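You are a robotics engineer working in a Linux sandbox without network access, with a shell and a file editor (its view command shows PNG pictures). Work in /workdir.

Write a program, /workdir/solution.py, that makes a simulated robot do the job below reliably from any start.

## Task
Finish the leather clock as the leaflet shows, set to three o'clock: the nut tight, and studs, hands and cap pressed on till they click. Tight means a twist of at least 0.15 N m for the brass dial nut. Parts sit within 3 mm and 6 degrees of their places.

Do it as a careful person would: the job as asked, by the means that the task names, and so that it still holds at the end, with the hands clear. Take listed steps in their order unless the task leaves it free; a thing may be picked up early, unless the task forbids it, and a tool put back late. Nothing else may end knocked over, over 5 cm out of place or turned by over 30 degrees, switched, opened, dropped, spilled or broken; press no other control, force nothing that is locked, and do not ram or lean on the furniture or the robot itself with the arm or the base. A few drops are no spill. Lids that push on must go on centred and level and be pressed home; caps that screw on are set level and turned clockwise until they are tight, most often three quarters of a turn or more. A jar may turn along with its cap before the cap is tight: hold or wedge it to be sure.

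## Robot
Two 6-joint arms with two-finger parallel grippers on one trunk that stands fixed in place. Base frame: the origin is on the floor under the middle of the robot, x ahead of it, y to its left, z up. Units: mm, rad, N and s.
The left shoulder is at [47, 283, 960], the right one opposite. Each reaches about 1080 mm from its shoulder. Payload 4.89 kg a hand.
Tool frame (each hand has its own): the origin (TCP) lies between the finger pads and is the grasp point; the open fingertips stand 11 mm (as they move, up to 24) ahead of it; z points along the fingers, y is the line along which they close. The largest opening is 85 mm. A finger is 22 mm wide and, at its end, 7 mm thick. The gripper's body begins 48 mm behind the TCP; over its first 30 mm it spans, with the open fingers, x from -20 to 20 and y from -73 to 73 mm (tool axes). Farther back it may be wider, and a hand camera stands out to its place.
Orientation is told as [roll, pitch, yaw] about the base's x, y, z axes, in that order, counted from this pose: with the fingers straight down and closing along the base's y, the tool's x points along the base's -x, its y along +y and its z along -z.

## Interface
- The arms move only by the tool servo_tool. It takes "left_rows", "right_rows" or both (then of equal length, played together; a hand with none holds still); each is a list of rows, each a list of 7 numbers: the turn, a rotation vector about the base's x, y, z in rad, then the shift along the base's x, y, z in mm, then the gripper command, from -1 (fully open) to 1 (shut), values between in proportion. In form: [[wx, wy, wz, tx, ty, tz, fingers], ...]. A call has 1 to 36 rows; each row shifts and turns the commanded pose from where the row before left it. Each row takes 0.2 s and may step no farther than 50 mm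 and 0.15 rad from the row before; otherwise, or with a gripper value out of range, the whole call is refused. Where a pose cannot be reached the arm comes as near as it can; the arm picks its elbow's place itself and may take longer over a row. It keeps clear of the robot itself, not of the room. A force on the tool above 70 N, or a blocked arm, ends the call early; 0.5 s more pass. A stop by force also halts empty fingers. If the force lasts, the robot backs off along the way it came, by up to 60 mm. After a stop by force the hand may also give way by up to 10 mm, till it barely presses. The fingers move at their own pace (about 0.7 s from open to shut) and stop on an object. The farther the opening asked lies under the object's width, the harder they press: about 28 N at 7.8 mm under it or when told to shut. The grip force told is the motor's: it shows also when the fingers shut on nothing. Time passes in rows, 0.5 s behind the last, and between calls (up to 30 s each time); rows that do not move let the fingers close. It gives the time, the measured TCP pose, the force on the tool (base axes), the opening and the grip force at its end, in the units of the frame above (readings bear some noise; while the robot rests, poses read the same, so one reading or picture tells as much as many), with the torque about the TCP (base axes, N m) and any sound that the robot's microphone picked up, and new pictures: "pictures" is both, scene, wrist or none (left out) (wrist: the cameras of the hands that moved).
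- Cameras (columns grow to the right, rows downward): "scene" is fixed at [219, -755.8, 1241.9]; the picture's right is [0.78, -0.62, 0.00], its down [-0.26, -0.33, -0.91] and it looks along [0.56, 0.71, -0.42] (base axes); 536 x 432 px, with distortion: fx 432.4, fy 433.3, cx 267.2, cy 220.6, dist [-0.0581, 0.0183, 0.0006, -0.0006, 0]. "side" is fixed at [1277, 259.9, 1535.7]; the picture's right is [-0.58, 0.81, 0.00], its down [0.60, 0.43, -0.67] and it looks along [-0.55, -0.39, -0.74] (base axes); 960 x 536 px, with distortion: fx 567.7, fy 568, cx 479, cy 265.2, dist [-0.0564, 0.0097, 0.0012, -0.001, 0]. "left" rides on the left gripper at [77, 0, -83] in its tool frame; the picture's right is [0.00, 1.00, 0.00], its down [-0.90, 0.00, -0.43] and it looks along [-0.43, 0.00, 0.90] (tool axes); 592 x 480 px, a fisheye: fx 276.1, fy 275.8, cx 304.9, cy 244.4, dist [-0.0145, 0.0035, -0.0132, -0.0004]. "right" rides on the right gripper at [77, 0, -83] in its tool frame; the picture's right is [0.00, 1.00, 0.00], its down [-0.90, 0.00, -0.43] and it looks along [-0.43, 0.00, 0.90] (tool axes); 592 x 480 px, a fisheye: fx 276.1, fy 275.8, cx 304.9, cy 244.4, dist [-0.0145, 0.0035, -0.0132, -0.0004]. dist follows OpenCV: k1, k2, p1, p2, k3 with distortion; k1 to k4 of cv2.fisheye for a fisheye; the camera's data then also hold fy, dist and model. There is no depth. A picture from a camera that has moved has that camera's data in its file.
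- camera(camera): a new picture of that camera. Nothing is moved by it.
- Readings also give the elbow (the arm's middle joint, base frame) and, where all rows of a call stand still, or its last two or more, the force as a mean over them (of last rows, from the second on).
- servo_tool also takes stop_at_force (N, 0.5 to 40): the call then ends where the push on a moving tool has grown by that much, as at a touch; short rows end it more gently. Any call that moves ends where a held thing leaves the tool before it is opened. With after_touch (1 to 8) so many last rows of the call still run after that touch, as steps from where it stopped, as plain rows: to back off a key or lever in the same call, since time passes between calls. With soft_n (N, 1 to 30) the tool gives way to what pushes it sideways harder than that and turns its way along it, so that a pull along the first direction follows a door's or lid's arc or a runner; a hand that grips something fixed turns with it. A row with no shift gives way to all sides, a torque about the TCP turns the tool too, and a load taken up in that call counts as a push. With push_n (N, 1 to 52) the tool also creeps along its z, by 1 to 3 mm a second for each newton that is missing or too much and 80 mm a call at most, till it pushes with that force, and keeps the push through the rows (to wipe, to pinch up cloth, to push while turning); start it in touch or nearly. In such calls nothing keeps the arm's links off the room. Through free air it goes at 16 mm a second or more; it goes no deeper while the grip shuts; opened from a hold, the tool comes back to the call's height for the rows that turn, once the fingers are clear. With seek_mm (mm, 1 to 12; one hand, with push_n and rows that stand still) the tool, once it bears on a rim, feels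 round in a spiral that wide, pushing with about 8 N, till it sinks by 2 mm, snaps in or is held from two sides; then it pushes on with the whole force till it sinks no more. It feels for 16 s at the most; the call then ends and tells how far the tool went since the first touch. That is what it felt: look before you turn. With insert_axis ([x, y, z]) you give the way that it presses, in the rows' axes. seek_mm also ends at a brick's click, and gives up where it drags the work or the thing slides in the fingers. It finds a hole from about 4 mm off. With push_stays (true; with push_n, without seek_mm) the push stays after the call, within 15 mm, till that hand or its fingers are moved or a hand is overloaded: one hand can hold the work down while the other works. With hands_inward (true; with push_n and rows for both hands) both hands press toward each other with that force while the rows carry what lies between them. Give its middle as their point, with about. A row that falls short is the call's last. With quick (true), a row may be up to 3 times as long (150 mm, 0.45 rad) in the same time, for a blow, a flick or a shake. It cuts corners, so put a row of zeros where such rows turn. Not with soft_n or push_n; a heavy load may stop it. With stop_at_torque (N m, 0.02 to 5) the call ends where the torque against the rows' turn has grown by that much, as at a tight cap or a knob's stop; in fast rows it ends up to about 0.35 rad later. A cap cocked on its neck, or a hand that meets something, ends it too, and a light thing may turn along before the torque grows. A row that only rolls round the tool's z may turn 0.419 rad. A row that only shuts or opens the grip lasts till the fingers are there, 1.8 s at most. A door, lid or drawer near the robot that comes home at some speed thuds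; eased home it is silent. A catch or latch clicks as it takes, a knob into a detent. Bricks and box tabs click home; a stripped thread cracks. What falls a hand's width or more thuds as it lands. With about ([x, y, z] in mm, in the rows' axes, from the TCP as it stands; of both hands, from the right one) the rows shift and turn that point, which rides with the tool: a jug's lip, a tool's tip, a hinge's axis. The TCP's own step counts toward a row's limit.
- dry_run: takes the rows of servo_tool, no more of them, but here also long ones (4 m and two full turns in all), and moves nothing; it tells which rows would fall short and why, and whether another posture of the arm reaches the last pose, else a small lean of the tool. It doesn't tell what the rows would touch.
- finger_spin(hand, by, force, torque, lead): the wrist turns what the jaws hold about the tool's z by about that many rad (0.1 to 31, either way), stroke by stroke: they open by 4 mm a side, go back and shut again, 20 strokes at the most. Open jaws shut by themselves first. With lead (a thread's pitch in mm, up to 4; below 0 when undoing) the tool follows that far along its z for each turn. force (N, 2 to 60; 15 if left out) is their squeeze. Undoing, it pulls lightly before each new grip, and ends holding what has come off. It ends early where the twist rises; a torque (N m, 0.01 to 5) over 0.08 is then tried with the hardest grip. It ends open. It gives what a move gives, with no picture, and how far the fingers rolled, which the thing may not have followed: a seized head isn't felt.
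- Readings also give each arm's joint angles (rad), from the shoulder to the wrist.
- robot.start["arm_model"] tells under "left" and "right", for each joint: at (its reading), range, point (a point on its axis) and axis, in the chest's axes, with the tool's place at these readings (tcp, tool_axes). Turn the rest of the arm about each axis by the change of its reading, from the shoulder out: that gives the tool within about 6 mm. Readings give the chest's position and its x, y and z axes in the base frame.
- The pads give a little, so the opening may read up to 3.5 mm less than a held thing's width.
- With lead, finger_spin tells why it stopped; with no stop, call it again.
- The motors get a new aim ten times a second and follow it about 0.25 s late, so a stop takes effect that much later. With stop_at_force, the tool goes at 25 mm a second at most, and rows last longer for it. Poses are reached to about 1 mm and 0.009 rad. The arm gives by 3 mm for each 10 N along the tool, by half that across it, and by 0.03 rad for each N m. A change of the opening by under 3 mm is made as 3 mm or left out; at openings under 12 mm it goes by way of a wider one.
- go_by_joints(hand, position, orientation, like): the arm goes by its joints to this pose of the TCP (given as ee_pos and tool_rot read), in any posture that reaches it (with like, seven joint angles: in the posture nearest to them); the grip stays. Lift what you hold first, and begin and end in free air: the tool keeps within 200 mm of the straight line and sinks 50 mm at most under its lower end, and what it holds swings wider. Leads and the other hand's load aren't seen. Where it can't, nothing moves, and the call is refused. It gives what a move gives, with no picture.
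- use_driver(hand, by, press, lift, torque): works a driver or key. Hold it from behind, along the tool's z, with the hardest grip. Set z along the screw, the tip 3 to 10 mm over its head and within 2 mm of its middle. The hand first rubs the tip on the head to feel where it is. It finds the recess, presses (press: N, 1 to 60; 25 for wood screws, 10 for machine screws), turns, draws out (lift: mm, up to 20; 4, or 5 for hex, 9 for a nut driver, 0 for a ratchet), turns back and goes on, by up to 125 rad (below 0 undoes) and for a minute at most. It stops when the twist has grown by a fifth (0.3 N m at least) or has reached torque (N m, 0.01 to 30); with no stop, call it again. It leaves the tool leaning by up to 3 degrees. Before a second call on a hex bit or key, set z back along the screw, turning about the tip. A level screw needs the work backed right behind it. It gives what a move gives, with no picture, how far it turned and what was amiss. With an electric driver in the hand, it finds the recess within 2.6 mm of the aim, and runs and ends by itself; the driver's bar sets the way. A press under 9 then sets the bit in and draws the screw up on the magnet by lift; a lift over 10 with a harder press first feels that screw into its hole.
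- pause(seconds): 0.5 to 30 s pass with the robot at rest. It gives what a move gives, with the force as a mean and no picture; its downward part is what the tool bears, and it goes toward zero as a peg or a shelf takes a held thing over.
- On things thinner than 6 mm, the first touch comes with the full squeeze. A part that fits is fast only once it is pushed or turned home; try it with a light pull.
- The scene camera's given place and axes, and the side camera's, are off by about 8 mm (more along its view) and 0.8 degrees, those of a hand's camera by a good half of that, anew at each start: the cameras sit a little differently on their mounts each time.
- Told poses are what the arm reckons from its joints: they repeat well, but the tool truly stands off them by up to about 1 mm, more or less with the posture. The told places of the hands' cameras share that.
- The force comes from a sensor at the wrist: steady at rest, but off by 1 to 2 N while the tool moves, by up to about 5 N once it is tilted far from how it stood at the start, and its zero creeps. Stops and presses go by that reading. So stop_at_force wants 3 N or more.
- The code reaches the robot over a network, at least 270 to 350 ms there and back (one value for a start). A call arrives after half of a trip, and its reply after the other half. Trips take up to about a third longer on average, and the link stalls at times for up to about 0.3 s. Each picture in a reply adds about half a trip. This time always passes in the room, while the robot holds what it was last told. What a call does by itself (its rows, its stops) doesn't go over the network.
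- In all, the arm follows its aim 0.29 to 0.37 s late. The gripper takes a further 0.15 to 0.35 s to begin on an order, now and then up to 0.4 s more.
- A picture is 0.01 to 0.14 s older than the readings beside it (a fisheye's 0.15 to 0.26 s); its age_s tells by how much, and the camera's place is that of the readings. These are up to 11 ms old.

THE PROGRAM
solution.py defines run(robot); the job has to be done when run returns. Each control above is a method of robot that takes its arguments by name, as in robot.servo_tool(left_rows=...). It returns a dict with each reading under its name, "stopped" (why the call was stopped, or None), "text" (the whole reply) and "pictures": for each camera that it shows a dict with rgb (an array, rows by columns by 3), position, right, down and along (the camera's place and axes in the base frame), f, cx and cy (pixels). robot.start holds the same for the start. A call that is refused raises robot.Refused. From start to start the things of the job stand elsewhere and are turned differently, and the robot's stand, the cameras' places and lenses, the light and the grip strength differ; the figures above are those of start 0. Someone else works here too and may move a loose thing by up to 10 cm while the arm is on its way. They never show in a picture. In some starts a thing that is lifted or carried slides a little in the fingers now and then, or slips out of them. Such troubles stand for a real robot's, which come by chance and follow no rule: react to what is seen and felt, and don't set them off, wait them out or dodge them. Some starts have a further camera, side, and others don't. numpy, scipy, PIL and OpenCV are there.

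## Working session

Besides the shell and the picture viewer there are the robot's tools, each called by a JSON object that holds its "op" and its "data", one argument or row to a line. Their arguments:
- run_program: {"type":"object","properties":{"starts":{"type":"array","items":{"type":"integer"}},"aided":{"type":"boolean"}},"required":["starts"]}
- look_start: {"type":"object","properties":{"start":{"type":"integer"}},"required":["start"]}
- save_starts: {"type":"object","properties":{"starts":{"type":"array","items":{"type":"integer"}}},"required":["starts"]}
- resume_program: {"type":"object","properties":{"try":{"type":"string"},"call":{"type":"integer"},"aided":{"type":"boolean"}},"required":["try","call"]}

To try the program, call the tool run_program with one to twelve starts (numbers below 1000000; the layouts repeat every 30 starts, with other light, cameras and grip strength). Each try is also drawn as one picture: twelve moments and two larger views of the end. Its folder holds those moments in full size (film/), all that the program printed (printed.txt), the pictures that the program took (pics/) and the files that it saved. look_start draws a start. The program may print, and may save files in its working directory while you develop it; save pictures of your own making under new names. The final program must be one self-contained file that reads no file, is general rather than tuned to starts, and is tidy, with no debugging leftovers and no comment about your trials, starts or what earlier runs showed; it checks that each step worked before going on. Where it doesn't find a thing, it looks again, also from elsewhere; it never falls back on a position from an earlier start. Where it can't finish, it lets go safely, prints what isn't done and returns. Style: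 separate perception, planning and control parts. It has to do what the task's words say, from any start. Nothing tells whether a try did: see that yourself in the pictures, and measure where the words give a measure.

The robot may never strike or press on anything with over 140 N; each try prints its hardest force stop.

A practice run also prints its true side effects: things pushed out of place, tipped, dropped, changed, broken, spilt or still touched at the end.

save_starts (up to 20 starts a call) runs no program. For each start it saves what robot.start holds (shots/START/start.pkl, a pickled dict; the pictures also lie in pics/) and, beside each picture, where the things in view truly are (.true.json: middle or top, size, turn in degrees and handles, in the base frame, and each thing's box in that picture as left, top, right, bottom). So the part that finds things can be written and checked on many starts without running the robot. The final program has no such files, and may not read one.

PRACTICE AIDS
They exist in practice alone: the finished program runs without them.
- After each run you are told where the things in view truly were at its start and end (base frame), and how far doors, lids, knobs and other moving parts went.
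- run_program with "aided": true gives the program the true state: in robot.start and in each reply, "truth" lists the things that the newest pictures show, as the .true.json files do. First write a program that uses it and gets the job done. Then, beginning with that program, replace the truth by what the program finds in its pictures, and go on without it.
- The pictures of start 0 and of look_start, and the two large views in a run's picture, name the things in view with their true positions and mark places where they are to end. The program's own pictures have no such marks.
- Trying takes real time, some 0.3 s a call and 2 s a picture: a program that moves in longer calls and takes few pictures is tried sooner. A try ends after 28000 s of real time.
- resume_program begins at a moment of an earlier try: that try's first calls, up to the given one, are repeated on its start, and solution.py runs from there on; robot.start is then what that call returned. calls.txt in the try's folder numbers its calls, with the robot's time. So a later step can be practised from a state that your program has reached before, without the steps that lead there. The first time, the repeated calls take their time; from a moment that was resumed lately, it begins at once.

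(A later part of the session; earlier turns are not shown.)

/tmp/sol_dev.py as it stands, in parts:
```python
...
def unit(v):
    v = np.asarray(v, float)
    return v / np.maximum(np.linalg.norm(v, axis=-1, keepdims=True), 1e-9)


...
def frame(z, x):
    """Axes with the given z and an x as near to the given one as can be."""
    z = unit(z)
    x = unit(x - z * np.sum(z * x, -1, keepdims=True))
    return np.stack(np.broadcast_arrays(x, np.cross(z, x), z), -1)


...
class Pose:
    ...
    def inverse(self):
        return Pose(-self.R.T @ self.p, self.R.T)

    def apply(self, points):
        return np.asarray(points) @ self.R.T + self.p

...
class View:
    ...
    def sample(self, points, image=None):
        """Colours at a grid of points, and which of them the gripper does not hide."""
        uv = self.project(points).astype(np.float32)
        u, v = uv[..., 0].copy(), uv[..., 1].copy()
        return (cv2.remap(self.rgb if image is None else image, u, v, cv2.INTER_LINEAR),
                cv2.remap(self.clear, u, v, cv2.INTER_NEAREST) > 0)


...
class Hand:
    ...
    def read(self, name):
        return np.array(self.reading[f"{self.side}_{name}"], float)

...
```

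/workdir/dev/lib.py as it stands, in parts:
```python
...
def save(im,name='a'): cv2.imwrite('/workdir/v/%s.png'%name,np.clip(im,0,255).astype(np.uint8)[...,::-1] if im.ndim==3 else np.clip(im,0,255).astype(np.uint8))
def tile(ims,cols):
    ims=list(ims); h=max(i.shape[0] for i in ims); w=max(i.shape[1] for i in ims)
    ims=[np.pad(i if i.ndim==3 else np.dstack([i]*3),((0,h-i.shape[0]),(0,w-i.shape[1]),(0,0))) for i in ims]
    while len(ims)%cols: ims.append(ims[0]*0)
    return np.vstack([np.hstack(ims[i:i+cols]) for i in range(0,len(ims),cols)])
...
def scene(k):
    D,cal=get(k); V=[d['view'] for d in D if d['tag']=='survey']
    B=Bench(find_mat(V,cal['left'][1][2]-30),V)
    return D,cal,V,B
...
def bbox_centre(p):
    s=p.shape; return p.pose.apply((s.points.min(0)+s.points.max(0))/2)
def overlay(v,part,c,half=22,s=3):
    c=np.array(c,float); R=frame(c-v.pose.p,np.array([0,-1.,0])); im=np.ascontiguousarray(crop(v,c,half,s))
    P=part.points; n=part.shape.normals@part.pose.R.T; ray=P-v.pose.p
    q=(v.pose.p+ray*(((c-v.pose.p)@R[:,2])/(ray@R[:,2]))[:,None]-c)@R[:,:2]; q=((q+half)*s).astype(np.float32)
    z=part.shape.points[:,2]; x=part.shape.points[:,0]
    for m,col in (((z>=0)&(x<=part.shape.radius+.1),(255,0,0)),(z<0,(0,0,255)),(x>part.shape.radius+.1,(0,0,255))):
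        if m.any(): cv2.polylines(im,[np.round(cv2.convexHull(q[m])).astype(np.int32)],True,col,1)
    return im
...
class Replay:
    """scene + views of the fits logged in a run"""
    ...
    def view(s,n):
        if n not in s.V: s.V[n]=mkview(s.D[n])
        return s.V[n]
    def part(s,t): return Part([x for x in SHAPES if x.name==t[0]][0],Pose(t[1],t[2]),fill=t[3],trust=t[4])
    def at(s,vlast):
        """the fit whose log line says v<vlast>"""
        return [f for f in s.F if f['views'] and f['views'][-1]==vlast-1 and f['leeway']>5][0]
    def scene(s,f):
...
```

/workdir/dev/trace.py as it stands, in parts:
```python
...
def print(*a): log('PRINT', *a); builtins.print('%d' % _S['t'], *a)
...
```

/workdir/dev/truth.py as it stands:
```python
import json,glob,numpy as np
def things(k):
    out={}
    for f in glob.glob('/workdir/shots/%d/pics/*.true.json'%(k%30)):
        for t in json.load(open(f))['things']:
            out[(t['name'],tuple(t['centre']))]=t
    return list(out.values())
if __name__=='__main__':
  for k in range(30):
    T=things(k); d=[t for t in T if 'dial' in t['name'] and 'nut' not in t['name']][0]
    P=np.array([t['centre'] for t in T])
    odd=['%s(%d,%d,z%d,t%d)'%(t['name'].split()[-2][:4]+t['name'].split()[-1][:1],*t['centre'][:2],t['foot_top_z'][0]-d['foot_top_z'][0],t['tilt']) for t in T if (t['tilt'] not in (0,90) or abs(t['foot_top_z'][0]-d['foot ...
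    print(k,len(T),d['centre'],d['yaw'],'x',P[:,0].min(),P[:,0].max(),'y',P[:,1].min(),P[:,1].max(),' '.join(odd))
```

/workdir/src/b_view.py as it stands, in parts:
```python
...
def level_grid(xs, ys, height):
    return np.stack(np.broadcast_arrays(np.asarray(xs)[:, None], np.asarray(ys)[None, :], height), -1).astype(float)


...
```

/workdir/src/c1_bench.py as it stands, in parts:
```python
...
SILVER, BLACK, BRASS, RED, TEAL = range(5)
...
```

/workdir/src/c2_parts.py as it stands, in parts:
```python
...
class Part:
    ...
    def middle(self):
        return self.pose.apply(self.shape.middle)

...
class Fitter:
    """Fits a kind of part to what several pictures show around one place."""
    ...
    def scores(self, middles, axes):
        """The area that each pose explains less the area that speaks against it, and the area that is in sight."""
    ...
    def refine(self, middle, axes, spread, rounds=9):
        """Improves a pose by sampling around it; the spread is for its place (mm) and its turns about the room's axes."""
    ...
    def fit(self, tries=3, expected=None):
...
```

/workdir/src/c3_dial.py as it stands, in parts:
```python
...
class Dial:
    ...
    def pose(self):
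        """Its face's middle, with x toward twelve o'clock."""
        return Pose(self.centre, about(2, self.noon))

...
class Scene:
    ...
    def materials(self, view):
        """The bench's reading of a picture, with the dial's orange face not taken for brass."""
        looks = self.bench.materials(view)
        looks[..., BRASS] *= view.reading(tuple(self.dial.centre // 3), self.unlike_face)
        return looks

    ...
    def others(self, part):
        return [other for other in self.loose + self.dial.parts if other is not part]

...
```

{"op": "run_program", "data": {
  "starts": [31,34,35,42,50,52,56,57],
  "aided": true
}}

```text
start 31: the program ran to its end; ended at 2486 s after 976 calls; force stops 0; side effects: none; picture: runs/025_start31/film.png
truly, at the start (base frame, mm): leather clock dial middle [822.0, -131.0, 778.0], turned -92.0 degrees; leather rosette middle [667.0, 78.0, 748.0], turned 100.0 degrees; turquoise stud middle [859.0, 20.0, 753.0], turned 106.0 degrees; round silver stud middle [975.0, -221.0, 752.0], turned -102.0 degrees; round silver stud middle [694.0, -274.0, 752.0], turned 154.0 degrees; black pyramid stud middle [943.0, -352.0, 754.0], turned 92.0 degrees; round silver stud middle [813.0, 80.0, 752.0], turned 45.0 degrees; round silver stud middle [944.0, -465.0, 752.0], turned 17.0 degrees; black pyramid stud middle [938.0, 220.0, 754.0], turned 129.0 degrees; round silver stud middle [806.0, -406.0, 752.0], turned 80.0 degrees; round silver stud middle [959.0, 64.0, 752.0], turned 158.0 degrees; black pyramid stud middle [680.0, -350.0, 754.0], turned -24.0 degrees; round silver stud middle [775.0, 196.0, 752.0], turned -64.0 degrees; round silver stud middle [791.0, -331.0, 752.0], turned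 163.0 degrees; brass dial nut middle [732.0, 62.0, 748.0], turned 29.0 degrees; short hour hand middle [634.0, -131.0, 748.0], turned -147.0 degrees
truly, at the end (base frame, mm): leather clock dial middle [823.0, -131.0, 778.0], turned -92.0 degrees; leather rosette middle [811.0, -131.0, 777.0], turned 88.0 degrees; turquoise stud middle [897.0, -134.0, 776.0], turned 85.0 degrees; round silver stud middle [852.0, -207.0, 775.0], turned -95.0 degrees; round silver stud middle [736.0, -171.0, 775.0], turned 105.0 degrees; black pyramid stud middle [809.0, -217.0, 776.0], turned 90.0 degrees; round silver stud middle [884.0, -176.0, 775.0], turned 117.0 degrees; round silver stud middle [857.0, -58.0, 775.0], turned -149.0 degrees; black pyramid stud middle [815.0, -45.0, 776.0], turned 88.0 degrees; round silver stud middle [766.0, -204.0, 775.0], turned 144.0 degrees; round silver stud middle [739.0, -85.0, 775.0], turned 106.0 degrees; black pyramid stud middle [726.0, -128.0, 776.0], turned -3.0 degrees; round silver stud middle [771.0, -55.0, 775.0], turned -157.0 degrees; round silver stud middle [887.0, -90.0, 775.0], turned 133.0 degrees; brass dial nut middle [812.0, -131.0, 785.0], turned -13.0 degrees; short hour hand middle [811.0, -153.0, 795.0], turned -92.0 degrees
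789 round stud at 4 o'clock: the round stud has slipped out; trying again
1103 round stud at 7 o'clock: the round stud is no longer where it was; trying again
1403 round stud at 8 o'clock: the round stud has slipped out; trying again
1562 round stud at 10 o'clock: the round stud is no longer where it was; trying again
1586 round stud at 10 o'clock: the round stud is no longer where it was; trying again
1610 round stud at 10 o'clock: the round stud is no longer where it was; trying again
1798 round stud at 11 o'clock: the round stud is no longer where it was; trying again
2481 The clock is finished and set to three o'clock.

start 34: the program ran to its end; ended at 2597 s after 1028 calls; force stops 0; side effects: none; picture: runs/025_start34/film.png
truly, at the start (base frame, mm): leather clock dial middle [810.0, -104.0, 778.0], turned 88.0 degrees; leather rosette middle [614.0, -17.0, 746.0], turned -70.0 degrees; turquoise stud middle [755.0, 42.0, 755.0], turned -153.0 degrees; round silver stud middle [736.0, 177.0, 752.0], turned 97.0 degrees; round silver stud middle [654.0, -369.0, 752.0], turned 72.0 degrees; black pyramid stud middle [788.0, -494.0, 754.0], turned 113.0 degrees; round silver stud middle [696.0, 218.0, 752.0], turned -58.0 degrees; round silver stud middle [652.0, -455.0, 752.0], turned -87.0 degrees; black pyramid stud middle [940.0, 68.0, 753.0], turned -97.0 degrees; round silver stud middle [863.0, -509.0, 752.0], turned -28.0 degrees; round silver stud middle [935.0, 169.0, 752.0], turned -144.0 degrees; black pyramid stud middle [733.0, -529.0, 743.0], turned -111.0 degrees; round silver stud middle [686.0, 141.0, 752.0], turned 177.0 degrees; round silver stud middle [921.0, -474.0, 752.0], turned 8.0 degrees; brass dial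 nut middle [762.0, 98.0, 748.0], turned 71.0 degrees; short hour hand middle [609.0, -296.0, 748.0], turned 112.0 degrees
truly, at the end (base frame, mm): leather clock dial middle [810.0, -103.0, 778.0], turned 89.0 degrees; leather rosette middle [821.0, -104.0, 777.0], turned 135.0 degrees; turquoise stud middle [735.0, -101.0, 776.0], turned -174.0 degrees; round silver stud middle [897.0, -62.0, 775.0], turned -121.0 degrees; round silver stud middle [748.0, -59.0, 775.0], turned 161.0 degrees; black pyramid stud middle [907.0, -106.0, 776.0], turned 89.0 degrees; round silver stud middle [895.0, -148.0, 775.0], turned 136.0 degrees; round silver stud middle [866.0, -30.0, 775.0], turned -142.0 degrees; black pyramid stud middle [824.0, -18.0, 776.0], turned -91.0 degrees; round silver stud middle [862.0, -179.0, 775.0], turned -132.0 degrees; round silver stud middle [746.0, -145.0, 775.0], turned -20.0 degrees; black pyramid stud middle [819.0, -189.0, 776.0], turned -93.0 degrees; round silver stud middle [780.0, -28.0, 775.0], turned -158.0 degrees; round silver stud middle [776.0, -177.0, 775.0], turned 165.0 degrees; brass dial nut middle [821.0, -103.0, 785.0], turned 39.0 degrees; short hour hand middle [822.0, -81.0, 795.0], turned 88.0 degrees
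842 round stud at 4 o'clock: the round stud has slipped out; trying again
917 round stud at 4 o'clock: the round stud has slipped out; trying again
1361 round stud at 8 o'clock: the round stud is no longer where it was; trying again
1520 round stud at 10 o'clock: the round stud is no longer where it was; trying again
2591 The clock is finished and set to three o'clock.

start 35: the program ran to its end; ended at 2437 s after 934 calls; force stops 0; side effects: none; picture: runs/025_start35/film.png
truly, at the start (base frame, mm): leather clock dial middle [792.0, -28.0, 778.0], turned -90.0 degrees; leather rosette middle [614.0, 49.0, 748.0], turned 9.0 degrees; turquoise stud middle [779.0, 270.0, 755.0], turned 58.0 degrees; round silver stud middle [666.0, 228.0, 752.0], turned 159.0 degrees; round silver stud middle [656.0, -187.0, 752.0], turned 170.0 degrees; black pyramid stud middle [637.0, -71.0, 754.0], turned 157.0 degrees; round silver stud middle [976.0, 235.0, 743.0], turned -74.0 degrees; round silver stud middle [938.0, -206.0, 752.0], turned -136.0 degrees; black pyramid stud middle [989.0, 176.0, 743.0], turned 174.0 degrees; round silver stud middle [779.0, -325.0, 752.0], turned 144.0 degrees; round silver stud middle [914.0, 189.0, 752.0], turned 104.0 degrees; black pyramid stud middle [909.0, -382.0, 754.0], turned -15.0 degrees; round silver stud middle [910.0, 230.0, 752.0], turned -119.0 degrees; round silver stud middle [646.0, -361.0, 752.0], turned 126.0 degrees; brass dial nut middle [619.0, 214.0, 748.0], turned 67.0 degrees; short hour hand middle [846.0, -384.0, 748.0], turned -35.0 degrees
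truly, at the end (base frame, mm): leather clock dial middle [792.0, -28.0, 778.0], turned -90.0 degrees; leather rosette middle [781.0, -28.0, 777.0], turned -180.0 degrees; turquoise stud middle [867.0, -28.0, 776.0], turned 172.0 degrees; round silver stud middle [738.0, 47.0, 775.0], turned -142.0 degrees; round silver stud middle [737.0, -102.0, 775.0], turned 138.0 degrees; black pyramid stud middle [780.0, -114.0, 776.0], turned -179.0 degrees; round silver stud middle [855.0, 15.0, 775.0], turned 172.0 degrees; round silver stud middle [823.0, -102.0, 775.0], turned 156.0 degrees; black pyramid stud middle [781.0, 58.0, 776.0], turned -179.0 degrees; round silver stud middle [706.0, -71.0, 775.0], turned 108.0 degrees; round silver stud middle [855.0, -71.0, 775.0], turned 173.0 degrees; black pyramid stud middle [695.0, -28.0, 776.0], turned -1.0 degrees; round silver stud middle [824.0, 47.0, 775.0], turned -143.0 degrees; round silver stud middle [706.0, 15.0, 775.0], turned -138.0 degrees; brass dial nut middle [781.0, -28.0, 785.0], turned -20.0 degrees; short hour hand middle [780.0, -50.0, 795.0], turned -90.0 degrees
1409 round stud at 10 o'clock: the round stud is no longer where it was; trying again
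1451 round stud at 10 o'clock: the fingers did not close on it as they should; trying again
1494 round stud at 10 o'clock: the fingers did not close on it as they should; trying again
1684 round stud at 11 o'clock: the fingers did not close on it as they should; trying again
2431 The clock is finished and set to three o'clock.

start 42: the program ran to its end; ended at 2080 s after 831 calls; force stops 0; side effects: none; picture: runs/025_start42/film.png
truly, at the start (base frame, mm): leather clock dial middle [853.0, -123.0, 778.0], turned 89.0 degrees; leather rosette middle [713.0, 219.0, 748.0], turned -20.0 degrees; turquoise stud middle [958.0, 20.0, 755.0], turned -18.0 degrees; round silver stud middle [775.0, 87.0, 752.0], turned 112.0 degrees; round silver stud middle [796.0, -407.0, 752.0], turned -97.0 degrees; black pyramid stud middle [669.0, -290.0, 754.0], turned -161.0 degrees; round silver stud middle [681.0, 164.0, 752.0], turned 83.0 degrees; round silver stud middle [865.0, -452.0, 752.0], turned 59.0 degrees; black pyramid stud middle [828.0, 155.0, 752.0], turned 15.0 degrees; round silver stud middle [671.0, -429.0, 752.0], turned -173.0 degrees; round silver stud middle [813.0, 225.0, 752.0], turned 171.0 degrees; black pyramid stud middle [909.0, -444.0, 754.0], turned -116.0 degrees; round silver stud middle [964.0, 229.0, 752.0], turned 79.0 degrees; round silver stud middle [724.0, -338.0, 752.0], turned 105.0 degrees; brass dial nut middle [786.0, 43.0, 748.0], turned 18.0 degrees; short hour hand middle [643.0, -84.0, 748.0], turned 99.0 degrees
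truly, at the end (base frame, mm): leather clock dial middle [854.0, -122.0, 778.0], turned 91.0 degrees; leather rosette middle [864.0, -123.0, 777.0], turned -27.0 degrees; turquoise stud middle [779.0, -124.0, 776.0], turned -43.0 degrees; round silver stud middle [821.0, -48.0, 775.0], turned 159.0 degrees; round silver stud middle [909.0, -196.0, 775.0], turned 109.0 degrees; black pyramid stud middle [864.0, -36.0, 776.0], turned -178.0 degrees; round silver stud middle [907.0, -47.0, 775.0], turned -160.0 degrees; round silver stud middle [823.0, -197.0, 775.0], turned -127.0 degrees; black pyramid stud middle [951.0, -121.0, 776.0], turned -179.0 degrees; round silver stud middle [791.0, -166.0, 775.0], turned -114.0 degrees; round silver stud middle [940.0, -164.0, 775.0], turned 37.0 degrees; black pyramid stud middle [866.0, -208.0, 776.0], turned -90.0 degrees; round silver stud middle [939.0, -78.0, 775.0], turned -47.0 degrees; round silver stud middle [790.0, -80.0, 775.0], turned 145.0 degrees; brass dial nut middle [865.0, -122.0, 785.0], turned -20.0 degrees; short hour hand middle [864.0, -100.0, 795.0], turned 91.0 degrees
2074 The clock is finished and set to three o'clock.

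start 50: the program ran to its end; ended at 1018 s after 490 calls; force stops 0; side effects: clock stud0 on the floor; picture: runs/025_start50/film.png
truly, at the start (base frame, mm): leather clock dial middle [794.0, 12.0, 778.0], turned -90.0 degrees; leather rosette middle [880.0, 358.0, 748.0], turned -50.0 degrees; turquoise stud middle [675.0, 361.0, 755.0], turned -178.0 degrees; round silver stud middle [770.0, -139.0, 752.0], turned -20.0 degrees; round silver stud middle [819.0, -349.0, 752.0], turned 89.0 degrees; black pyramid stud middle [703.0, -401.0, 744.0], turned -82.0 degrees; round silver stud middle [814.0, 350.0, 752.0], turned 114.0 degrees; round silver stud middle [866.0, -137.0, 752.0], turned -8.0 degrees; black pyramid stud middle [926.0, 212.0, 754.0], turned 174.0 degrees; round silver stud middle [734.0, -297.0, 752.0], turned -1.0 degrees; round silver stud middle [992.0, 99.0, 743.0], turned -154.0 degrees; black pyramid stud middle [920.0, -143.0, 754.0], turned 149.0 degrees; round silver stud middle [712.0, 356.0, 752.0], turned 75.0 degrees; round silver stud middle [636.0, -163.0, 752.0], turned 136.0 degrees; brass dial nut middle [716.0, 187.0, 748.0], turned 57.0 degrees; short hour hand middle [682.0, -301.0, 748.0], turned 93.0 degrees
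truly, at the end (base frame, mm): leather clock dial middle [794.0, 12.0, 778.0], turned -90.0 degrees; leather rosette middle [880.0, 358.0, 748.0], turned -50.0 degrees; turquoise stud middle [116.0, 124.0, 9.0], turned 144.0 degrees; round silver stud middle [772.0, -135.0, 752.0], turned 67.0 degrees; round silver stud middle [822.0, -349.0, 752.0], turned -1.0 degrees; black pyramid stud middle [703.0, -401.0, 744.0], turned -82.0 degrees; round silver stud middle [817.0, 352.0, 752.0], turned 26.0 degrees; round silver stud middle [866.0, -134.0, 752.0], turned 78.0 degrees; black pyramid stud middle [926.0, 212.0, 754.0], turned 174.0 degrees; round silver stud middle [734.0, -294.0, 752.0], turned 85.0 degrees; round silver stud middle [992.0, 99.0, 743.0], turned -154.0 degrees; black pyramid stud middle [920.0, -143.0, 754.0], turned 149.0 degrees; round silver stud middle [715.0, 356.0, 752.0], turned -13.0 degrees; round silver stud middle [638.0, -160.0, 752.0], turned 50.0 degrees; brass dial nut middle [716.0, 187.0, 748.0], turned 57.0 degrees; short hour hand middle [682.0, -301.0, 748.0], turned 93.0 degrees
220 turquoise stud at 12 o'clock: the turquoise stud has slipped out; trying again
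997 Giving up: the turquoise stud at 12 o'clock could not be put on. Not done: turquoise stud at 12 o'clock, pyramid stud at 3 o'clock, pyramid stud at 6 o'clock, pyramid stud at 9 o'clock, round stud at 1 o'clock, round stud at 2 o'clock, round stud at 4 o'clock, round stud at 5 o'clock, round stud at 7 o'clock, round stud at 8 o'clock, round stud at 10 o'clock, round stud at 11 o'clock, rosette, nut, hour hand, minute hand, cap.

start 52: the program ran to its end; ended at 2391 s after 1073 calls; force stops 0; side effects: none; picture: runs/025_start52/film.png
truly, at the start (base frame, mm): leather clock dial middle [818.0, -147.0, 778.0], turned -89.0 degrees; leather rosette middle [748.0, 225.0, 747.0], turned 61.0 degrees; turquoise stud middle [972.0, -156.0, 755.0], turned 17.0 degrees; round silver stud middle [640.0, 96.0, 752.0], turned -20.0 degrees; round silver stud middle [859.0, -504.0, 752.0], turned 21.0 degrees; black pyramid stud middle [940.0, -554.0, 744.0], turned 169.0 degrees; round silver stud middle [944.0, 16.0, 752.0], turned 25.0 degrees; round silver stud middle [714.0, -456.0, 752.0], turned -16.0 degrees; black pyramid stud middle [842.0, 197.0, 754.0], turned 63.0 degrees; round silver stud middle [793.0, -416.0, 752.0], turned 49.0 degrees; round silver stud middle [654.0, -95.0, 752.0], turned 11.0 degrees; black pyramid stud middle [809.0, -290.0, 754.0], turned 13.0 degrees; round silver stud middle [744.0, 66.0, 752.0], turned 45.0 degrees; round silver stud middle [967.0, -373.0, 752.0], turned -43.0 degrees; brass dial nut middle [629.0, 36.0, 744.0], turned -97.0 degrees; short hour hand middle [733.0, -364.0, 748.0], turned -172.0 degrees
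truly, at the end (base frame, mm): leather clock dial middle [819.0, -147.0, 778.0], turned -89.0 degrees; leather rosette middle [748.0, 226.0, 747.0], turned 61.0 degrees; turquoise stud middle [894.0, -146.0, 776.0], turned -3.0 degrees; round silver stud middle [733.0, -106.0, 775.0], turned -129.0 degrees; round silver stud middle [850.0, -72.0, 775.0], turned -145.0 degrees; black pyramid stud middle [806.0, -62.0, 776.0], turned 91.0 degrees; round silver stud middle [764.0, -74.0, 775.0], turned -121.0 degrees; round silver stud middle [734.0, -192.0, 775.0], turned -78.0 degrees; black pyramid stud middle [722.0, -149.0, 776.0], turned 2.0 degrees; round silver stud middle [767.0, -223.0, 775.0], turned 149.0 degrees; round silver stud middle [658.0, -93.0, 752.0], turned 25.0 degrees; black pyramid stud middle [810.0, -234.0, 776.0], turned -1.0 degrees; round silver stud middle [883.0, -189.0, 775.0], turned 155.0 degrees; round silver stud middle [853.0, -221.0, 775.0], turned 160.0 degrees; brass dial nut middle [629.0, 36.0, 744.0], turned -97.0 degrees; short hour hand middle [733.0, -364.0, 748.0], turned -172.0 degrees
2003 round stud at 11 o'clock: the round stud is no longer where it was; trying again
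2368 Giving up: the round stud at 11 o'clock could not be put on. Not done: round stud at 11 o'clock, rosette, nut, hour hand, minute hand, cap.

start 56: the program ran to its end; ended at 2935 s after 1215 calls; force stops 0; side effects: clock stud5 on the floor; picture: runs/025_start56/film.png
truly, at the start (base frame, mm): leather clock dial middle [798.0, 21.0, 778.0], turned -91.0 degrees; leather rosette middle [701.0, 366.0, 748.0], turned 101.0 degrees; turquoise stud middle [765.0, 322.0, 755.0], turned -174.0 degrees; round silver stud middle [784.0, 243.0, 752.0], turned -1.0 degrees; round silver stud middle [717.0, -140.0, 752.0], turned -21.0 degrees; black pyramid stud middle [789.0, -151.0, 752.0], turned 108.0 degrees; round silver stud middle [790.0, 166.0, 752.0], turned 43.0 degrees; round silver stud middle [978.0, -63.0, 743.0], turned 21.0 degrees; black pyramid stud middle [643.0, 42.0, 754.0], turned 158.0 degrees; round silver stud middle [871.0, -302.0, 752.0], turned -119.0 degrees; round silver stud middle [698.0, 178.0, 752.0], turned -39.0 degrees; black pyramid stud middle [592.0, -83.0, 744.0], turned -154.0 degrees; round silver stud middle [712.0, 216.0, 752.0], turned 62.0 degrees; round silver stud middle [948.0, 30.0, 752.0], turned -44.0 degrees; brass dial nut middle [645.0, 184.0, 748.0], turned 149.0 degrees; short hour hand middle [929.0, -275.0, 749.0], turned -28.0 degrees
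truly, at the end (base frame, mm): leather clock dial middle [799.0, 21.0, 778.0], turned -91.0 degrees; leather rosette middle [701.0, 366.0, 748.0], turned 101.0 degrees; turquoise stud middle [874.0, 19.0, 776.0], turned -116.0 degrees; round silver stud middle [747.0, 97.0, 775.0], turned -108.0 degrees; round silver stud middle [743.0, -52.0, 775.0], turned 162.0 degrees; black pyramid stud middle [786.0, -65.0, 776.0], turned 178.0 degrees; round silver stud middle [861.0, -23.0, 775.0], turned 87.0 degrees; round silver stud middle [611.0, -66.0, 10.0], turned -66.0 degrees; black pyramid stud middle [702.0, 23.0, 776.0], turned 89.0 degrees; round silver stud middle [833.0, 95.0, 775.0], turned -161.0 degrees; round silver stud middle [712.0, -20.0, 775.0], turned -180.0 degrees; black pyramid stud middle [790.0, 107.0, 776.0], turned 179.0 degrees; round silver stud middle [714.0, 66.0, 775.0], turned -112.0 degrees; round silver stud middle [829.0, -54.0, 775.0], turned 176.0 degrees; brass dial nut middle [645.0, 184.0, 748.0], turned 149.0 degrees; short hour hand middle [929.0, -275.0, 748.0], turned -29.0 degrees
1549 round stud at 10 o'clock: the fingers did not close on it as they should; trying again
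1669 round stud at 10 o'clock: the fingers did not close on it as they should; trying again
1929 round stud at 11 o'clock: the fingers did not close on it as they should; trying again
1978 round stud at 11 o'clock: the fingers did not close on it as they should; trying again
2085 round stud at 11 o'clock: the round stud has slipped out; trying again
2929 Giving up: the round stud at 11 o'clock could not be put on. Not done: round stud at 11 o'clock, rosette, nut, hour hand, minute hand, cap.

start 57: the program ran to its end; ended at 2455 s after 956 calls; force stops 0; side effects: none; picture: runs/025_start57/film.png
truly, at the start (base frame, mm): leather clock dial middle [801.0, -43.0, 778.0], turned -90.0 degrees; leather rosette middle [628.0, 14.0, 748.0], turned -88.0 degrees; turquoise stud middle [990.0, 76.0, 746.0], turned -152.0 degrees; round silver stud middle [753.0, 202.0, 752.0], turned -27.0 degrees; round silver stud middle [924.0, -187.0, 752.0], turned -77.0 degrees; black pyramid stud middle [707.0, -270.0, 754.0], turned 34.0 degrees; round silver stud middle [789.0, 141.0, 754.0], turned 135.0 degrees; round silver stud middle [776.0, -320.0, 752.0], turned 50.0 degrees; black pyramid stud middle [941.0, 118.0, 754.0], turned 149.0 degrees; round silver stud middle [719.0, -371.0, 752.0], turned -53.0 degrees; round silver stud middle [712.0, 226.0, 752.0], turned 76.0 degrees; black pyramid stud middle [627.0, -255.0, 754.0], turned -97.0 degrees; round silver stud middle [682.0, 318.0, 752.0], turned -54.0 degrees; round silver stud middle [683.0, -382.0, 752.0], turned 85.0 degrees; brass dial nut middle [621.0, 167.0, 746.0], turned 61.0 degrees; short hour hand middle [928.0, -379.0, 748.0], turned -24.0 degrees
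truly, at the end (base frame, mm): leather clock dial middle [804.0, -46.0, 778.0], turned -90.0 degrees; leather rosette middle [793.0, -46.0, 777.0], turned -113.0 degrees; turquoise stud middle [879.0, -47.0, 776.0], turned -153.0 degrees; round silver stud middle [719.0, -3.0, 775.0], turned -163.0 degrees; round silver stud middle [836.0, -121.0, 775.0], turned 158.0 degrees; black pyramid stud middle [707.0, -46.0, 776.0], turned 89.0 degrees; round silver stud middle [867.0, -90.0, 775.0], turned 84.0 degrees; round silver stud middle [750.0, -121.0, 775.0], turned 145.0 degrees; black pyramid stud middle [793.0, -132.0, 776.0], turned 180.0 degrees; round silver stud middle [718.0, -89.0, 775.0], turned 157.0 degrees; round silver stud middle [750.0, 28.0, 775.0], turned -159.0 degrees; black pyramid stud middle [793.0, 40.0, 776.0], turned -91.0 degrees; round silver stud middle [836.0, 28.0, 775.0], turned -144.0 degrees; round silver stud middle [867.0, -4.0, 775.0], turned 50.0 degrees; brass dial nut middle [793.0, -46.0, 785.0], turned -169.0 degrees; short hour hand middle [793.0, -69.0, 795.0], turned -89.0 degrees
213 turquoise stud at 12 o'clock: the turquoise stud is no longer where it was; trying again
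244 turquoise stud at 12 o'clock: the turquoise stud is no longer where it was; trying again
274 turquoise stud at 12 o'clock: the turquoise stud is no longer where it was; trying again
1680 round stud at 11 o'clock: the round stud is no longer where it was; trying again
2449 The clock is finished and set to three o'clock.
```

```bash
cd /workdir; grep -h "MB" runs/025_start3[15]/log.txt | awk '{print $(NF-1),$NF}' | sed -n '1p;8p;17p;25p;34p' | tr '\n' ';'; echo; for r in 025_start50 025_start56 025_start31 025_start34; do echo == $r; grep -B5 -A3 "slipped out" runs/$r/log.txt | grep -v -E "find_dial|last look|PRINT|^--" | cut -c1-165; done
```

```text
372 355;372 364;421 376;375 375;426 380;
== 025_start50
  201 c84   fit turquoise stud [675.1 360.9 758.6] tilt 0 b-20 fill 0.66 merit 243 moved 0.1 truth d[-0.1  0.1  0.5] tilt 0 v40
  201 c84   move left cost 0.51 risk 0.06 el 85 lean 4 w 22 30.00 seat 
  219 c92   held [-0.3  0.  24.8] vs plan [ 0.1  0.  -0.4] w 21.80
  220 c93    stopped servo_tool stopped in row 5 (left hand): the held thing left the tool; the commanded pose is now the measured one
  224 c94    heard thud, thud
  239 c101   pushed 6 height None
== 025_start56
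 2060 c793   move right cost 6.31 risk 6.20 el 69 lean 99 w 20.00 28.00 rest [ 649.2 -115.3  753.3] tilt 90 
 2081 c800   held [11.4 -2.2 27.5] vs plan [0.7 0.  1.6] w 10.70
 2085 c801    heard thud
 2085 c801    stopped servo_tool stopped in row 16 (right hand): the held thing left the tool; the commanded pose is now the measured one
 2089 c802    heard thud
 2102 c811   found 0 v207
== 025_start31
  764 c316   fit round stud [ 786.9 -331.1  751.8] tilt 90 b157 fill 0.61 merit 79 moved 3.6 truth d[-0.5 -1.3  0.2] tilt 90 v88
  764 c316   move right cost 2.39 risk 0.10 el 90 lean 90 w 16 24.00 rest [ 662.5 -451.4  750.3] tilt 49 
  788 c324   held [-7.6  0.  21.1] vs plan [ 0.1  0.  -0.1] w 15.80
  790 c325    stopped servo_tool stopped in row 7 (right hand): the held thing left the tool; the commanded pose is now the measured one
  808 c335   found 1 v94
  808 c335       round stud [ 809.8 -361.4  754.9] tilt 38 b-140 fill 0.77 merit 75 truth d[-2.7 -3.2  2.2] tilt 166
 1380 c573   move left cost 2.33 risk 0.12 el 79 lean 80 w 16 24.00 rest [682.5 187.  750.3] tilt 49 
 1400 c581   held [ 7.9  0.  21.6] vs plan [ 0.3  0.  -0.4] w 15.50
 1404 c582    heard thud
 1404 c582    stopped servo_tool stopped in row 13 (left hand): the held thing left the tool; the commanded pose is now the measured one
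 1420 c592   found 1 v146
 1420 c592       round stud [718.4 200.8 751.8] tilt 90 b1 fill 1.02 merit 142 truth d[0.6 0.3 0.2] tilt 90
== 025_start34
  820 c337   fit round stud [739.5 177.6 751.9] tilt 90 b7 fill 0.86 merit 132 moved 0.2 truth d[ 0.5 -0.1  0.1] tilt 90 v93
  820 c337   move left cost 2.47 risk 0.12 el 79 lean 80 w 16 24.00 rest [ 670.  -233.7  750.5] tilt 49 
  841 c345   held [ 7.4  0.  21.7] vs plan [-0.2  0.  -0.4] w 16.00
  843 c346    stopped servo_tool stopped in row 6 (left hand): the held thing left the tool; the commanded pose is now the measured one
  859 c356   found 0 v99
  883 c362   fit round stud [937.2 165.3 751.9] tilt 90 b-55 fill 0.82 merit 121 moved 0.2 truth d[0.  0.4 0.1] tilt 90 v102
  883 c362   move left cost 0.45 risk 0.42 el 80 lean 95 w 20.00 28.00 rest [654.6 147.1 753.7] tilt 90 
  911 c370   held [ 4.7 -2.1 22.6] vs plan [ 0.   0.  -0.1] w 20.00
  935 c382   found 1 v108
  935 c382       round stud [667.  212.1 751.9] tilt 90 b-135 fill 0.93 merit 142 truth d[0.1 0.1 0.1] tilt 90
```

```bash
cd /workdir; sed -n '/SEAT round stud at 11/,$p' runs/025_start52/log.txt | cut -c1-150 | grep -v find_dial | head -24; head -8 runs/025_start52/log.txt | cut -c1-150; for r in 31 34 35 57; do grep -B2 -A3 "no longer" runs/025_start$r/log.txt | grep -E " fit |PRINT" | sed 's/PRINT.*/LOST/' | cut -c1-130; done | grep -B1 -A1 LOST | grep -v "^--"
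```

```text
 1524 c643 SEAT round stud at 11 o'clock real 1220 MB 372 357
 1569 c670     follow  err [1.2 0.7 1.3] tool [-1.2  0.7 -1.3] dF [-0.2 -0.3 -0.8] 
 1606 c694   found 1 v179
 1606 c694       round stud [805.  -44.6 781.7] tilt 113 b88 fill 0.87 merit 12 truth d[-41.  -25.7  -8.3] tilt 0
 1631 c700   fit round stud [796.2 -36.5 781.4] tilt 130 b19 fill 0.40 merit 0 moved 12.0 truth d[-29.3 -36.5  -9. ] tilt 0 v182
 1644 c708   found 1 v186
 1644 c708       round stud [807.3 -41.6 782.1] tilt 90 b177 fill 0.59 merit 26 truth d[ 38.7 -30.3  -7.1] tilt 0
 1668 c715   fit round stud [802.9 -35.1 781.6] tilt 128 b4 fill 0.43 merit 0 moved 7.8 truth d[-35.8 -38.7  -9. ] tilt 0 v189
 1682 c719     follow  err [-1.3  0.7 -1.5] tool [-1.  -0.9  1.6] dF [ 2.8 -0.5  0.1] 
 1719 c743     follow  err [ 1.3 -0.2  1.5] tool [-1.3 -0.2 -1.5] dF [-0.3 -0.6 -0.2] 
 1755 c767   found 0 v214
 1854 c819   found 0 v239
 1875 c822     follow  err [ 1.1  1.3 -0.7] tool [-1.1  1.3  0.7] dF [ 0.  -0.7  0.3] 
 1919 c847     follow  err [1.2 0.3 1.4] tool [-1.2  0.3 -1.4] dF [ 0.3 -1.1 -0.2] 
 1926 c848     follow  err [-1.9 -1.2  0.2] tool [ 0.2  2.3 -0.2] dF [ 0.  -0.1  0.4] 
 1957 c871   found 1 v264
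 1957 c871       round stud [658.5 -95.9 752.4] tilt 104 b-68 fill 0.23 merit 11 truth d[ 0.9 -0.7 -1.4] tilt 90
 1994 c878   fit round stud [658.6 -95.2 752.1] tilt 90 b-64 fill 0.31 merit 19 moved 0.8 truth d[ 1.1 -1.4 -0.1] tilt 90 v267
 1994 c878   move right cost 2.35 risk 0.14 el 79 lean 80 w 16 24.00 rest [ 672.6 -480.8  750.6] tilt 49 
 2004 c881 PRINT round stud at 11 o'clock: the round stud is no longer where it was; trying again
 2021 c889   fit round stud [658.3 -95.  752.1] tilt 90 b-64 fill 0.09 merit 1 moved 0.4 truth d[ 1.5 -1.6 -0.1] tilt 90 v272
 2033 c897   found 0 v276
 2079 c924     follow  err [ 1.3 -0.7 -1.5] tool [-1.3 -0.7  1.5] dF [-0.1 -0.6 -0.7] 
 2117 c948   found 0 v301
  106 c51     follow  err [ 1.2 -1.1  1.1] tool [-1.2 -1.1 -1.1] dF [ 0.2 -0.9  0. ] 
  152 c77   find_dial [ 805.8 -146.5  773.8] 0.70 v37
  152 c77   found 17 v37
  152 c77       round stud [ 860.1 -505.2  752.1] tilt 90 b-57 fill 0.47 merit 47 truth d[ 1.  -2.1 -0.1] tilt 90
  152 c77       round stud [655.9 -99.3 752. ] tilt 90 b-62 fill 0.39 merit 34 truth d[-0.   0.7 -0. ] tilt 90
  152 c77 KNOWN 17 dial [ 805.8 -146.5  773.8] 0.70 mat [ 641.3 -149.   743.8] 0.91 edge 585.30 real 297
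  152 c77 SEAT turquoise stud at 12 o'clock real 297 MB 372 355
  193 c83   fit turquoise stud [ 970.9 -153.9  758.8] tilt 0 b5 fill 0.64 merit 215 moved 2.7 truth d[ 1.1 -2.1  0.3] tilt 0 v40
 1104 c457 LOST
 1136 c466   fit round stud [954.1  62.7 751.7] tilt 90 b153 fill 0.98 merit 150 moved 3.9 truth d[0.4 0.1 0.3] tilt 90 v126
 1556 c645   fit round stud [ 809.4 -358.7  750.6] tilt 149 b94 fill 0.91 merit 107 moved 0.7 truth d[ 0.4 -2.3 -0.1] tilt 166 v15
 1562 c648 LOST
 1579 c656   fit round stud [ 811.  -359.4  751.2] tilt 149 b69 fill 0.82 merit 96 moved 1.7 truth d[-0.2 -1.7 -0.6] tilt 166 v164
 1587 c659 LOST
 1603 c667   fit round stud [ 810.9 -359.4  751.2] tilt 149 b67 fill 0.78 merit 93 moved 0.1 truth d[-0.1 -1.8 -0.6] tilt 166 v169
 1611 c670 LOST
 1632 c678   fit round stud [ 948.  -459.4  751.8] tilt 90 b9 fill 0.69 merit 100 moved 3.5 truth d[-0.  -0.9  0.2] tilt 90 v174
 1786 c740   fit round stud [ 665.6 -454.1  750.5] tilt 159 b55 fill 0.97 merit 175 moved 1.4 truth d[-0.8 -1.7 -0.3] tilt 180 v18
 1798 c743 LOST
 1818 c751   fit round stud [ 674.  -464.7  752. ] tilt 126 b-148 fill -0.77 merit 0 moved 13.6 truth d[ 44.2 -14.9  -0.4] tilt 13
 1343 c556   fit round stud [ 920.7 -477.7  751.9] tilt 90 b-82 fill 0.77 merit 111 moved 0.4 truth d[ 0.9 -0.3  0.1] tilt 90 v141
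 1361 c559 LOST
 1382 c567   fit round stud [ 860.  -512.4  751.9] tilt 90 b-116 fill 0.79 merit 118 moved 0.7 truth d[ 1.2 -0.2  0.1] tilt 90 v14
 1505 c616   fit round stud [ 920.5 -477.8  751.9] tilt 90 b-83 fill 0.67 merit 94 moved 0.2 truth d[ 1.  -0.2  0.1] tilt 90 v156
 1521 c619 LOST
 1541 c627   fit round stud [ 920.1 -477.8  751.9] tilt 90 b-82 fill 0.62 merit 79 moved 0.4 truth d[ 1.4 -0.1  0.1] tilt 90 v161
 1400 c564   fit round stud [913.4 227.9 751.3] tilt 90 b-30 fill 0.81 merit 111 moved 0.3 truth d[1.1 0.  0.7] tilt 90 v140
 1410 c567 LOST
 1428 c575   fit round stud [973.1 231.5 742.8] tilt 90 b-122 fill 0.71 merit 90 moved 0.8 truth d[0.8 0.1 0.2] tilt 90 v145
  202 c84   fit turquoise stud [989.6  77.  749.7] tilt 0 b-5 fill 0.85 merit 324 moved 0.5 truth d[ 0.4 -1.   0.3] tilt 0 v40
  213 c87 LOST
  234 c97   fit turquoise stud [989.5  76.6 749.7] tilt 0 b-11 fill 0.88 merit 336 moved 0.4 truth d[ 0.5 -0.6  0.3] tilt 0 v46
  244 c100 LOST
  264 c110   fit turquoise stud [989.7  76.8 749.7] tilt 0 b-4 fill 0.88 merit 341 moved 0.2 truth d[ 0.3 -0.8  0.3] tilt 0 v52
  274 c113 LOST
  296 c123   fit turquoise stud [989.4  76.8 749.7] tilt 0 b-7 fill 0.88 merit 339 moved 0.2 truth d[ 0.6 -0.8  0.3] tilt 0 v58
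 1671 c679   fit round stud [ 688.3 -381.9  751.5] tilt 90 b-4 fill 0.75 merit 111 moved 0.7 truth d[-1.3 -0.4  0.5] tilt 90 v177
 1680 c682 LOST
 1700 c690   fit round stud [ 688.4 -381.8  751.5] tilt 90 b-4 fill 0.62 merit 82 moved 0.2 truth d[-1.4 -0.6  0.5] tilt 90 v182
```

```bash
cd /workdir; grep -E "fit round stud \[6[56].* -9" runs/025_start52/log.txt | cut -c1-140; cat > /tmp/t.py <<'EOF'
exec(open('/workdir/dev/lib.py').read())
ims=[]
for run,vs in (('025_start31',(164,169)),('025_start34',(141,156)),('025_start35',(140,)),('025_start57',(40,46,177)),('025_start52',(267,))):
  R=Replay(run)
  for v in vs:
    f=R.at(v); sc,me,V=R.scene(f); fit=R.part(f['fit']); me.pose=fit.pose; me.fill=fit.fill; w=R.view(v); m=me.middle
    F=Fitter(me.shape,m,[w],sc,sc.others(me),3.0); al=F.refine(m,me.pose.R,(0.9,0.9,0,0,0,0),7); un,ins=(s[0] for s in F.scores(m[None],me.pose.R[None]))
    print(run,v,'fill %.2f alone %.2f score %.0f shift %.1f unmoved %.0f sight %.0f'%(me.fill,al.fill,al.score,np.linalg.norm(al.middle-m),un,ins), 'elev %.0f'%np.degrees(np.arcsin(unit(w.pose.p-m)[2])))
    im=overlay(w,me,m,22,3); L=sc.materials(w); c=m; Rr=frame(c-w.pose.p,np.array([0,-1.,0])); a=np.arange(-22,22,1/3)
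    g=w.sample(c+a[None,:,None]*Rr[:,0]+a[:,None,None]*Rr[:,1],L)[0][...,SILVER]*255
    ims.append(np.vstack([im,np.dstack([g]*3)]))
save(tile(ims,9))
EOF
python /tmp/t.py
```

```text
 1083 c470   fit round stud [658.8 -94.8 752. ] tilt 90 b-63 fill 0.15 merit 4 moved 5.4 truth d[ 0.9 -1.8 -0. ] tilt 90 v116
 1994 c878   fit round stud [658.6 -95.2 752.1] tilt 90 b-64 fill 0.31 merit 19 moved 0.8 truth d[ 1.1 -1.4 -0.1] tilt 90 v267
 2021 c889   fit round stud [658.3 -95.  752.1] tilt 90 b-64 fill 0.09 merit 1 moved 0.4 truth d[ 1.5 -1.6 -0.1] tilt 90 v272
 2250 c1006   fit round stud [656.6 -90.9 751.7] tilt 127 b119 fill 0.22 merit 4 moved 3.5 truth d[-0.2  0.7 -2.1] tilt 90 v329
025_start31 164 fill 0.82 alone -0.23 score -32 shift 0.4 unmoved -35 sight 133 elev 65
025_start31 169 fill 0.78 alone -0.04 score -6 shift 0.3 unmoved -9 sight 129 elev 62
025_start34 141 fill 0.77 alone 0.31 score 39 shift 0.9 unmoved 36 sight 117 elev 60
025_start34 156 fill 0.67 alone 0.13 score 16 shift 0.4 unmoved 14 sight 113 elev 58
025_start35 140 fill 0.81 alone 0.36 score 41 shift 0.4 unmoved 37 sight 104 elev 53
025_start57 40 fill 0.85 alone -0.03 score -5 shift 2.1 unmoved -28 sight 122 elev 41
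025_start57 46 fill 0.88 alone 0.24 score 42 shift 0.5 unmoved 37 sight 162 elev 44
025_start57 177 fill 0.75 alone 0.01 score 1 shift 0.6 unmoved -3 sight 124 elev 73
025_start52 267 fill 0.31 alone -0.06 score -9 shift 0.8 unmoved -20 sight 124 elev 74
```

View /workdir/v/a.png

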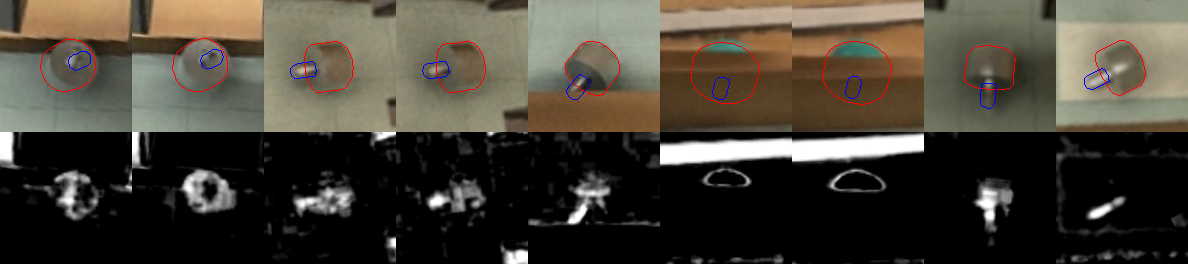

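```bash
cd /workdir; cat src/b_view.py | sed -n '1,95p'; cat > dev/lab.py <<'EOF'
exec(open('/workdir/dev/lib.py').read())
ims=[]
for run in sys.argv[1:]:
  R=Replay(run); seen=0
  for f in R.F:
    st=f['state']; mat=Pose(*st['mat']); loc=mat.inverse().apply(f['fit'][1])
    if f['leeway']>5 and -5<loc[0]<48 and abs(loc[1])<88 and f['fit'][0]=='round stud' and seen<2:
        seen+=1
        sc,me,V=R.scene(f); 
        place = np.r_[me.middle[:2], sc.bench.level + 8]
        fit=Fitter(me.shape,place,V,sc,sc.others(me)).fit(expected=me); m=fit.middle
        T=[t for t in R.D[f['views'][-1]]['truth'] if 'round' in t['name']]; t=min(T,key=lambda t:np.linalg.norm(t['centre']-m))
        print(run,f['views'][-1]+1,'old fill %.2f new %.2f merit %.0f tilt %.0f'%(f['fit'][3],fit.fill,fit.merit,np.degrees(fit.tilt)),np.array(t['centre'])-bbox_centre(fit))
        for w in V[:2]:
            Rr=frame(m-w.pose.p,np.array([0,-1.,0])); a=np.arange(-22,22,1/2)
            g=w.sample(m+a[None,:,None]*Rr[:,0]+a[:,None,None]*Rr[:,1],sc.materials(w))[0][...,SILVER]*255
            ims.append(np.vstack([overlay(w,fit,m,22,2),np.dstack([g]*3)]))
  w=V[0]; g=sc.bench.pose.apply(level_grid(np.arange(0,44,.5),np.arange(-88,88,.5),0))
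save(tile(ims,12))
EOF
python dev/lab.py 022_start28 023_start19 025_start52 023_start2 025_start50 023_start0
```

```text
def gripper_pieces(width):
    """Convex pieces (corner points in tool axes) that enclose the gripper at this opening."""
    tip, half = fingertip(width), width / 2
    pieces = []
    for s in (-1, 1):
        for corners in (
                [(11, half, tip), (11, half + 7, tip), (11, half + 7, tip - 38), (11, half, tip - 38)],
                [(11, half + 7, tip - 3), (11, half + 13.5, tip - 7), (11, half + 15, tip - 30), (11, half + 7, tip - 38)],
                [(14, half + 14, tip - 26), (14, half + 32, tip - 42), (14, half + 32, tip - 57), (20, half, tip - 57),
                 (20, half, tip - 36)],
                [(20, half + 32, tip - 50), (20, 75, -52), (20, 75, -92), (20, 0, -92), (20, 0, -48), (20, half, tip - 50)]):
            pieces.append(np.array([(k * x, s * y, z) for x, y, z in corners for k in (-1, 1)]))
    ring = 39 * heading(np.arange(12) * np.pi / 6)
    pieces.append(np.vstack([ring + [0, 0, -62], ring + [0, 0, -200]]))
    for low, high in (((30, -20, -117), (102, 20, -77)), ((-57, -20, -122), (-30, 20, -77))):
        pieces.append(np.array([(x, y, z) for x in (low[0], high[0]) for y in (low[1], high[1]) for z in (low[2], high[2])]))
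    return pieces


class View:
    """A hand camera's picture with the pose it was taken from."""

    def __init__(self, picture, width, mount, tint=(0, 0)):
        self.tint, self.pixels, self.readings = tint, np.asarray(picture["rgb"], np.uint8), {}
        self.focal = np.array([picture["f"], picture["fy"]])
        self.centre = np.array([picture["cx"], picture["cy"]])
        self.dist = np.array(picture["dist"], float)
        self.told = Pose(picture["position"], np.array([picture["right"], picture["down"], picture["along"]]).T)
        self.width = width
        self.set_mount(mount)

    @property
    def rgb(self):
        return self.pixels.astype(np.float32)

    def reading(self, key, read):
        """An image of values from 0 to 1 that is worked out once and kept in little room."""
        if key not in self.readings:
            self.readings[key] = np.round(255 * read(self)).astype(np.uint8)
        return self.readings[key] * np.float32(1 / 255)

    def set_mount(self, mount):
        self.pose = self.told @ mount
        self.tool = self.told @ CAMERA_MOUNT.inverse()
        rows, cols = np.indices(self.pixels.shape[:2])
        self.clear = (np.hypot(cols - self.centre[0], rows - self.centre[1]) < 280).astype(np.uint8)
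        for piece in gripper_pieces(self.width)[:8]:
            edges = (piece[:, None, None] + np.linspace(0, 1, 5)[:, None] * (piece[None, :, None] - piece[:, None, None]))
            outline = cv2.convexHull(self.project(self.tool.apply(edges.reshape(-1, 3))).astype(np.float32))
            cv2.fillConvexPoly(self.clear, np.round(outline).astype(np.int32), 0)
        self.clear[410:] = 0
        self.clear = cv2.erode(self.clear, np.ones((7, 7), np.uint8), borderValue=0)

    def bent(self, angle):
        a = angle * angle
        return angle * (1 + a * (self.dist[0] + a * (self.dist[1] + a * (self.dist[2] + a * self.dist[3]))))

    def project(self, points, pose=None):
        pose = pose or self.pose
        c = (points - pose.p) @ pose.R
        off_axis = np.hypot(c[..., 0], c[..., 1]) + 1e-9
        angle = np.arctan2(off_axis, c[..., 2])
        radius = self.bent(np.minimum(angle, 1.3)) + np.maximum(angle - 1.3, 0)
        return c[..., :2] * (radius / off_axis)[..., None] * self.focal + self.centre

    def covered_by(self, corners):
        """The pixels inside a flat outline."""
        steps = np.linspace(0, 1, 40, endpoint=False)[:, None]
        outline = np.vstack([a + steps * (b - a) for a, b in zip(corners, np.roll(corners, -1, 0))])
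        return cv2.fillPoly(np.zeros(self.clear.shape, np.uint8), [np.round(self.project(outline)).astype(np.int32)], 1)

    def on_level(self, pixels, height):
        """Where the rays through these pixels meet a level plane."""
        m = (pixels - self.centre) / self.focal
        radius = np.linalg.norm(m, axis=-1, keepdims=True) + 1e-9
        angle = radius
        for _ in range(6):
            angle = angle - (self.bent(angle) - radius)
        rays = np.concatenate([m / radius * np.sin(angle), np.cos(angle)], -1) @ self.pose.R.T
        return self.pose.p + rays * ((height - self.pose.p[2]) / np.minimum(rays[..., 2], -1e-3))[..., None]

    def sample(self, points, image=None):
        """Colours at a grid of points, and which of them the gripper does not hide."""
        uv = self.project(points).astype(np.float32)
        u, v = uv[..., 0].copy(), uv[..., 1].copy()
        return (cv2.remap(self.rgb if image is None else image, u, v, cv2.INTER_LINEAR),
                cv2.remap(self.clear, u, v, cv2.INTER_NEAREST) > 0)


def level_grid(xs, ys, height):
    return np.stack(np.broadcast_arrays(np.asarray(xs)[:, None], np.asarray(ys)[None, :], height), -1).astype(float)


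022_start28 76 old fill 0.25 new 0.21 merit 9 tilt 90 [-1.    0.65  0.69]
023_start19 172 old fill 0.33 new 0.34 merit 24 tilt 70 [-0.91 -2.4   0.04]
025_start52 116 old fill 0.15 new 0.32 merit 12 tilt 124 [ 1.65 -3.45 -2.32]
025_start52 267 old fill 0.31 new 0.24 merit 12 tilt 90 [ 1.13 -1.36 -0.07]
023_start2 247 old fill 0.67 new 0.62 merit 60 tilt 50 [-3.12  1.03  0.76]
```

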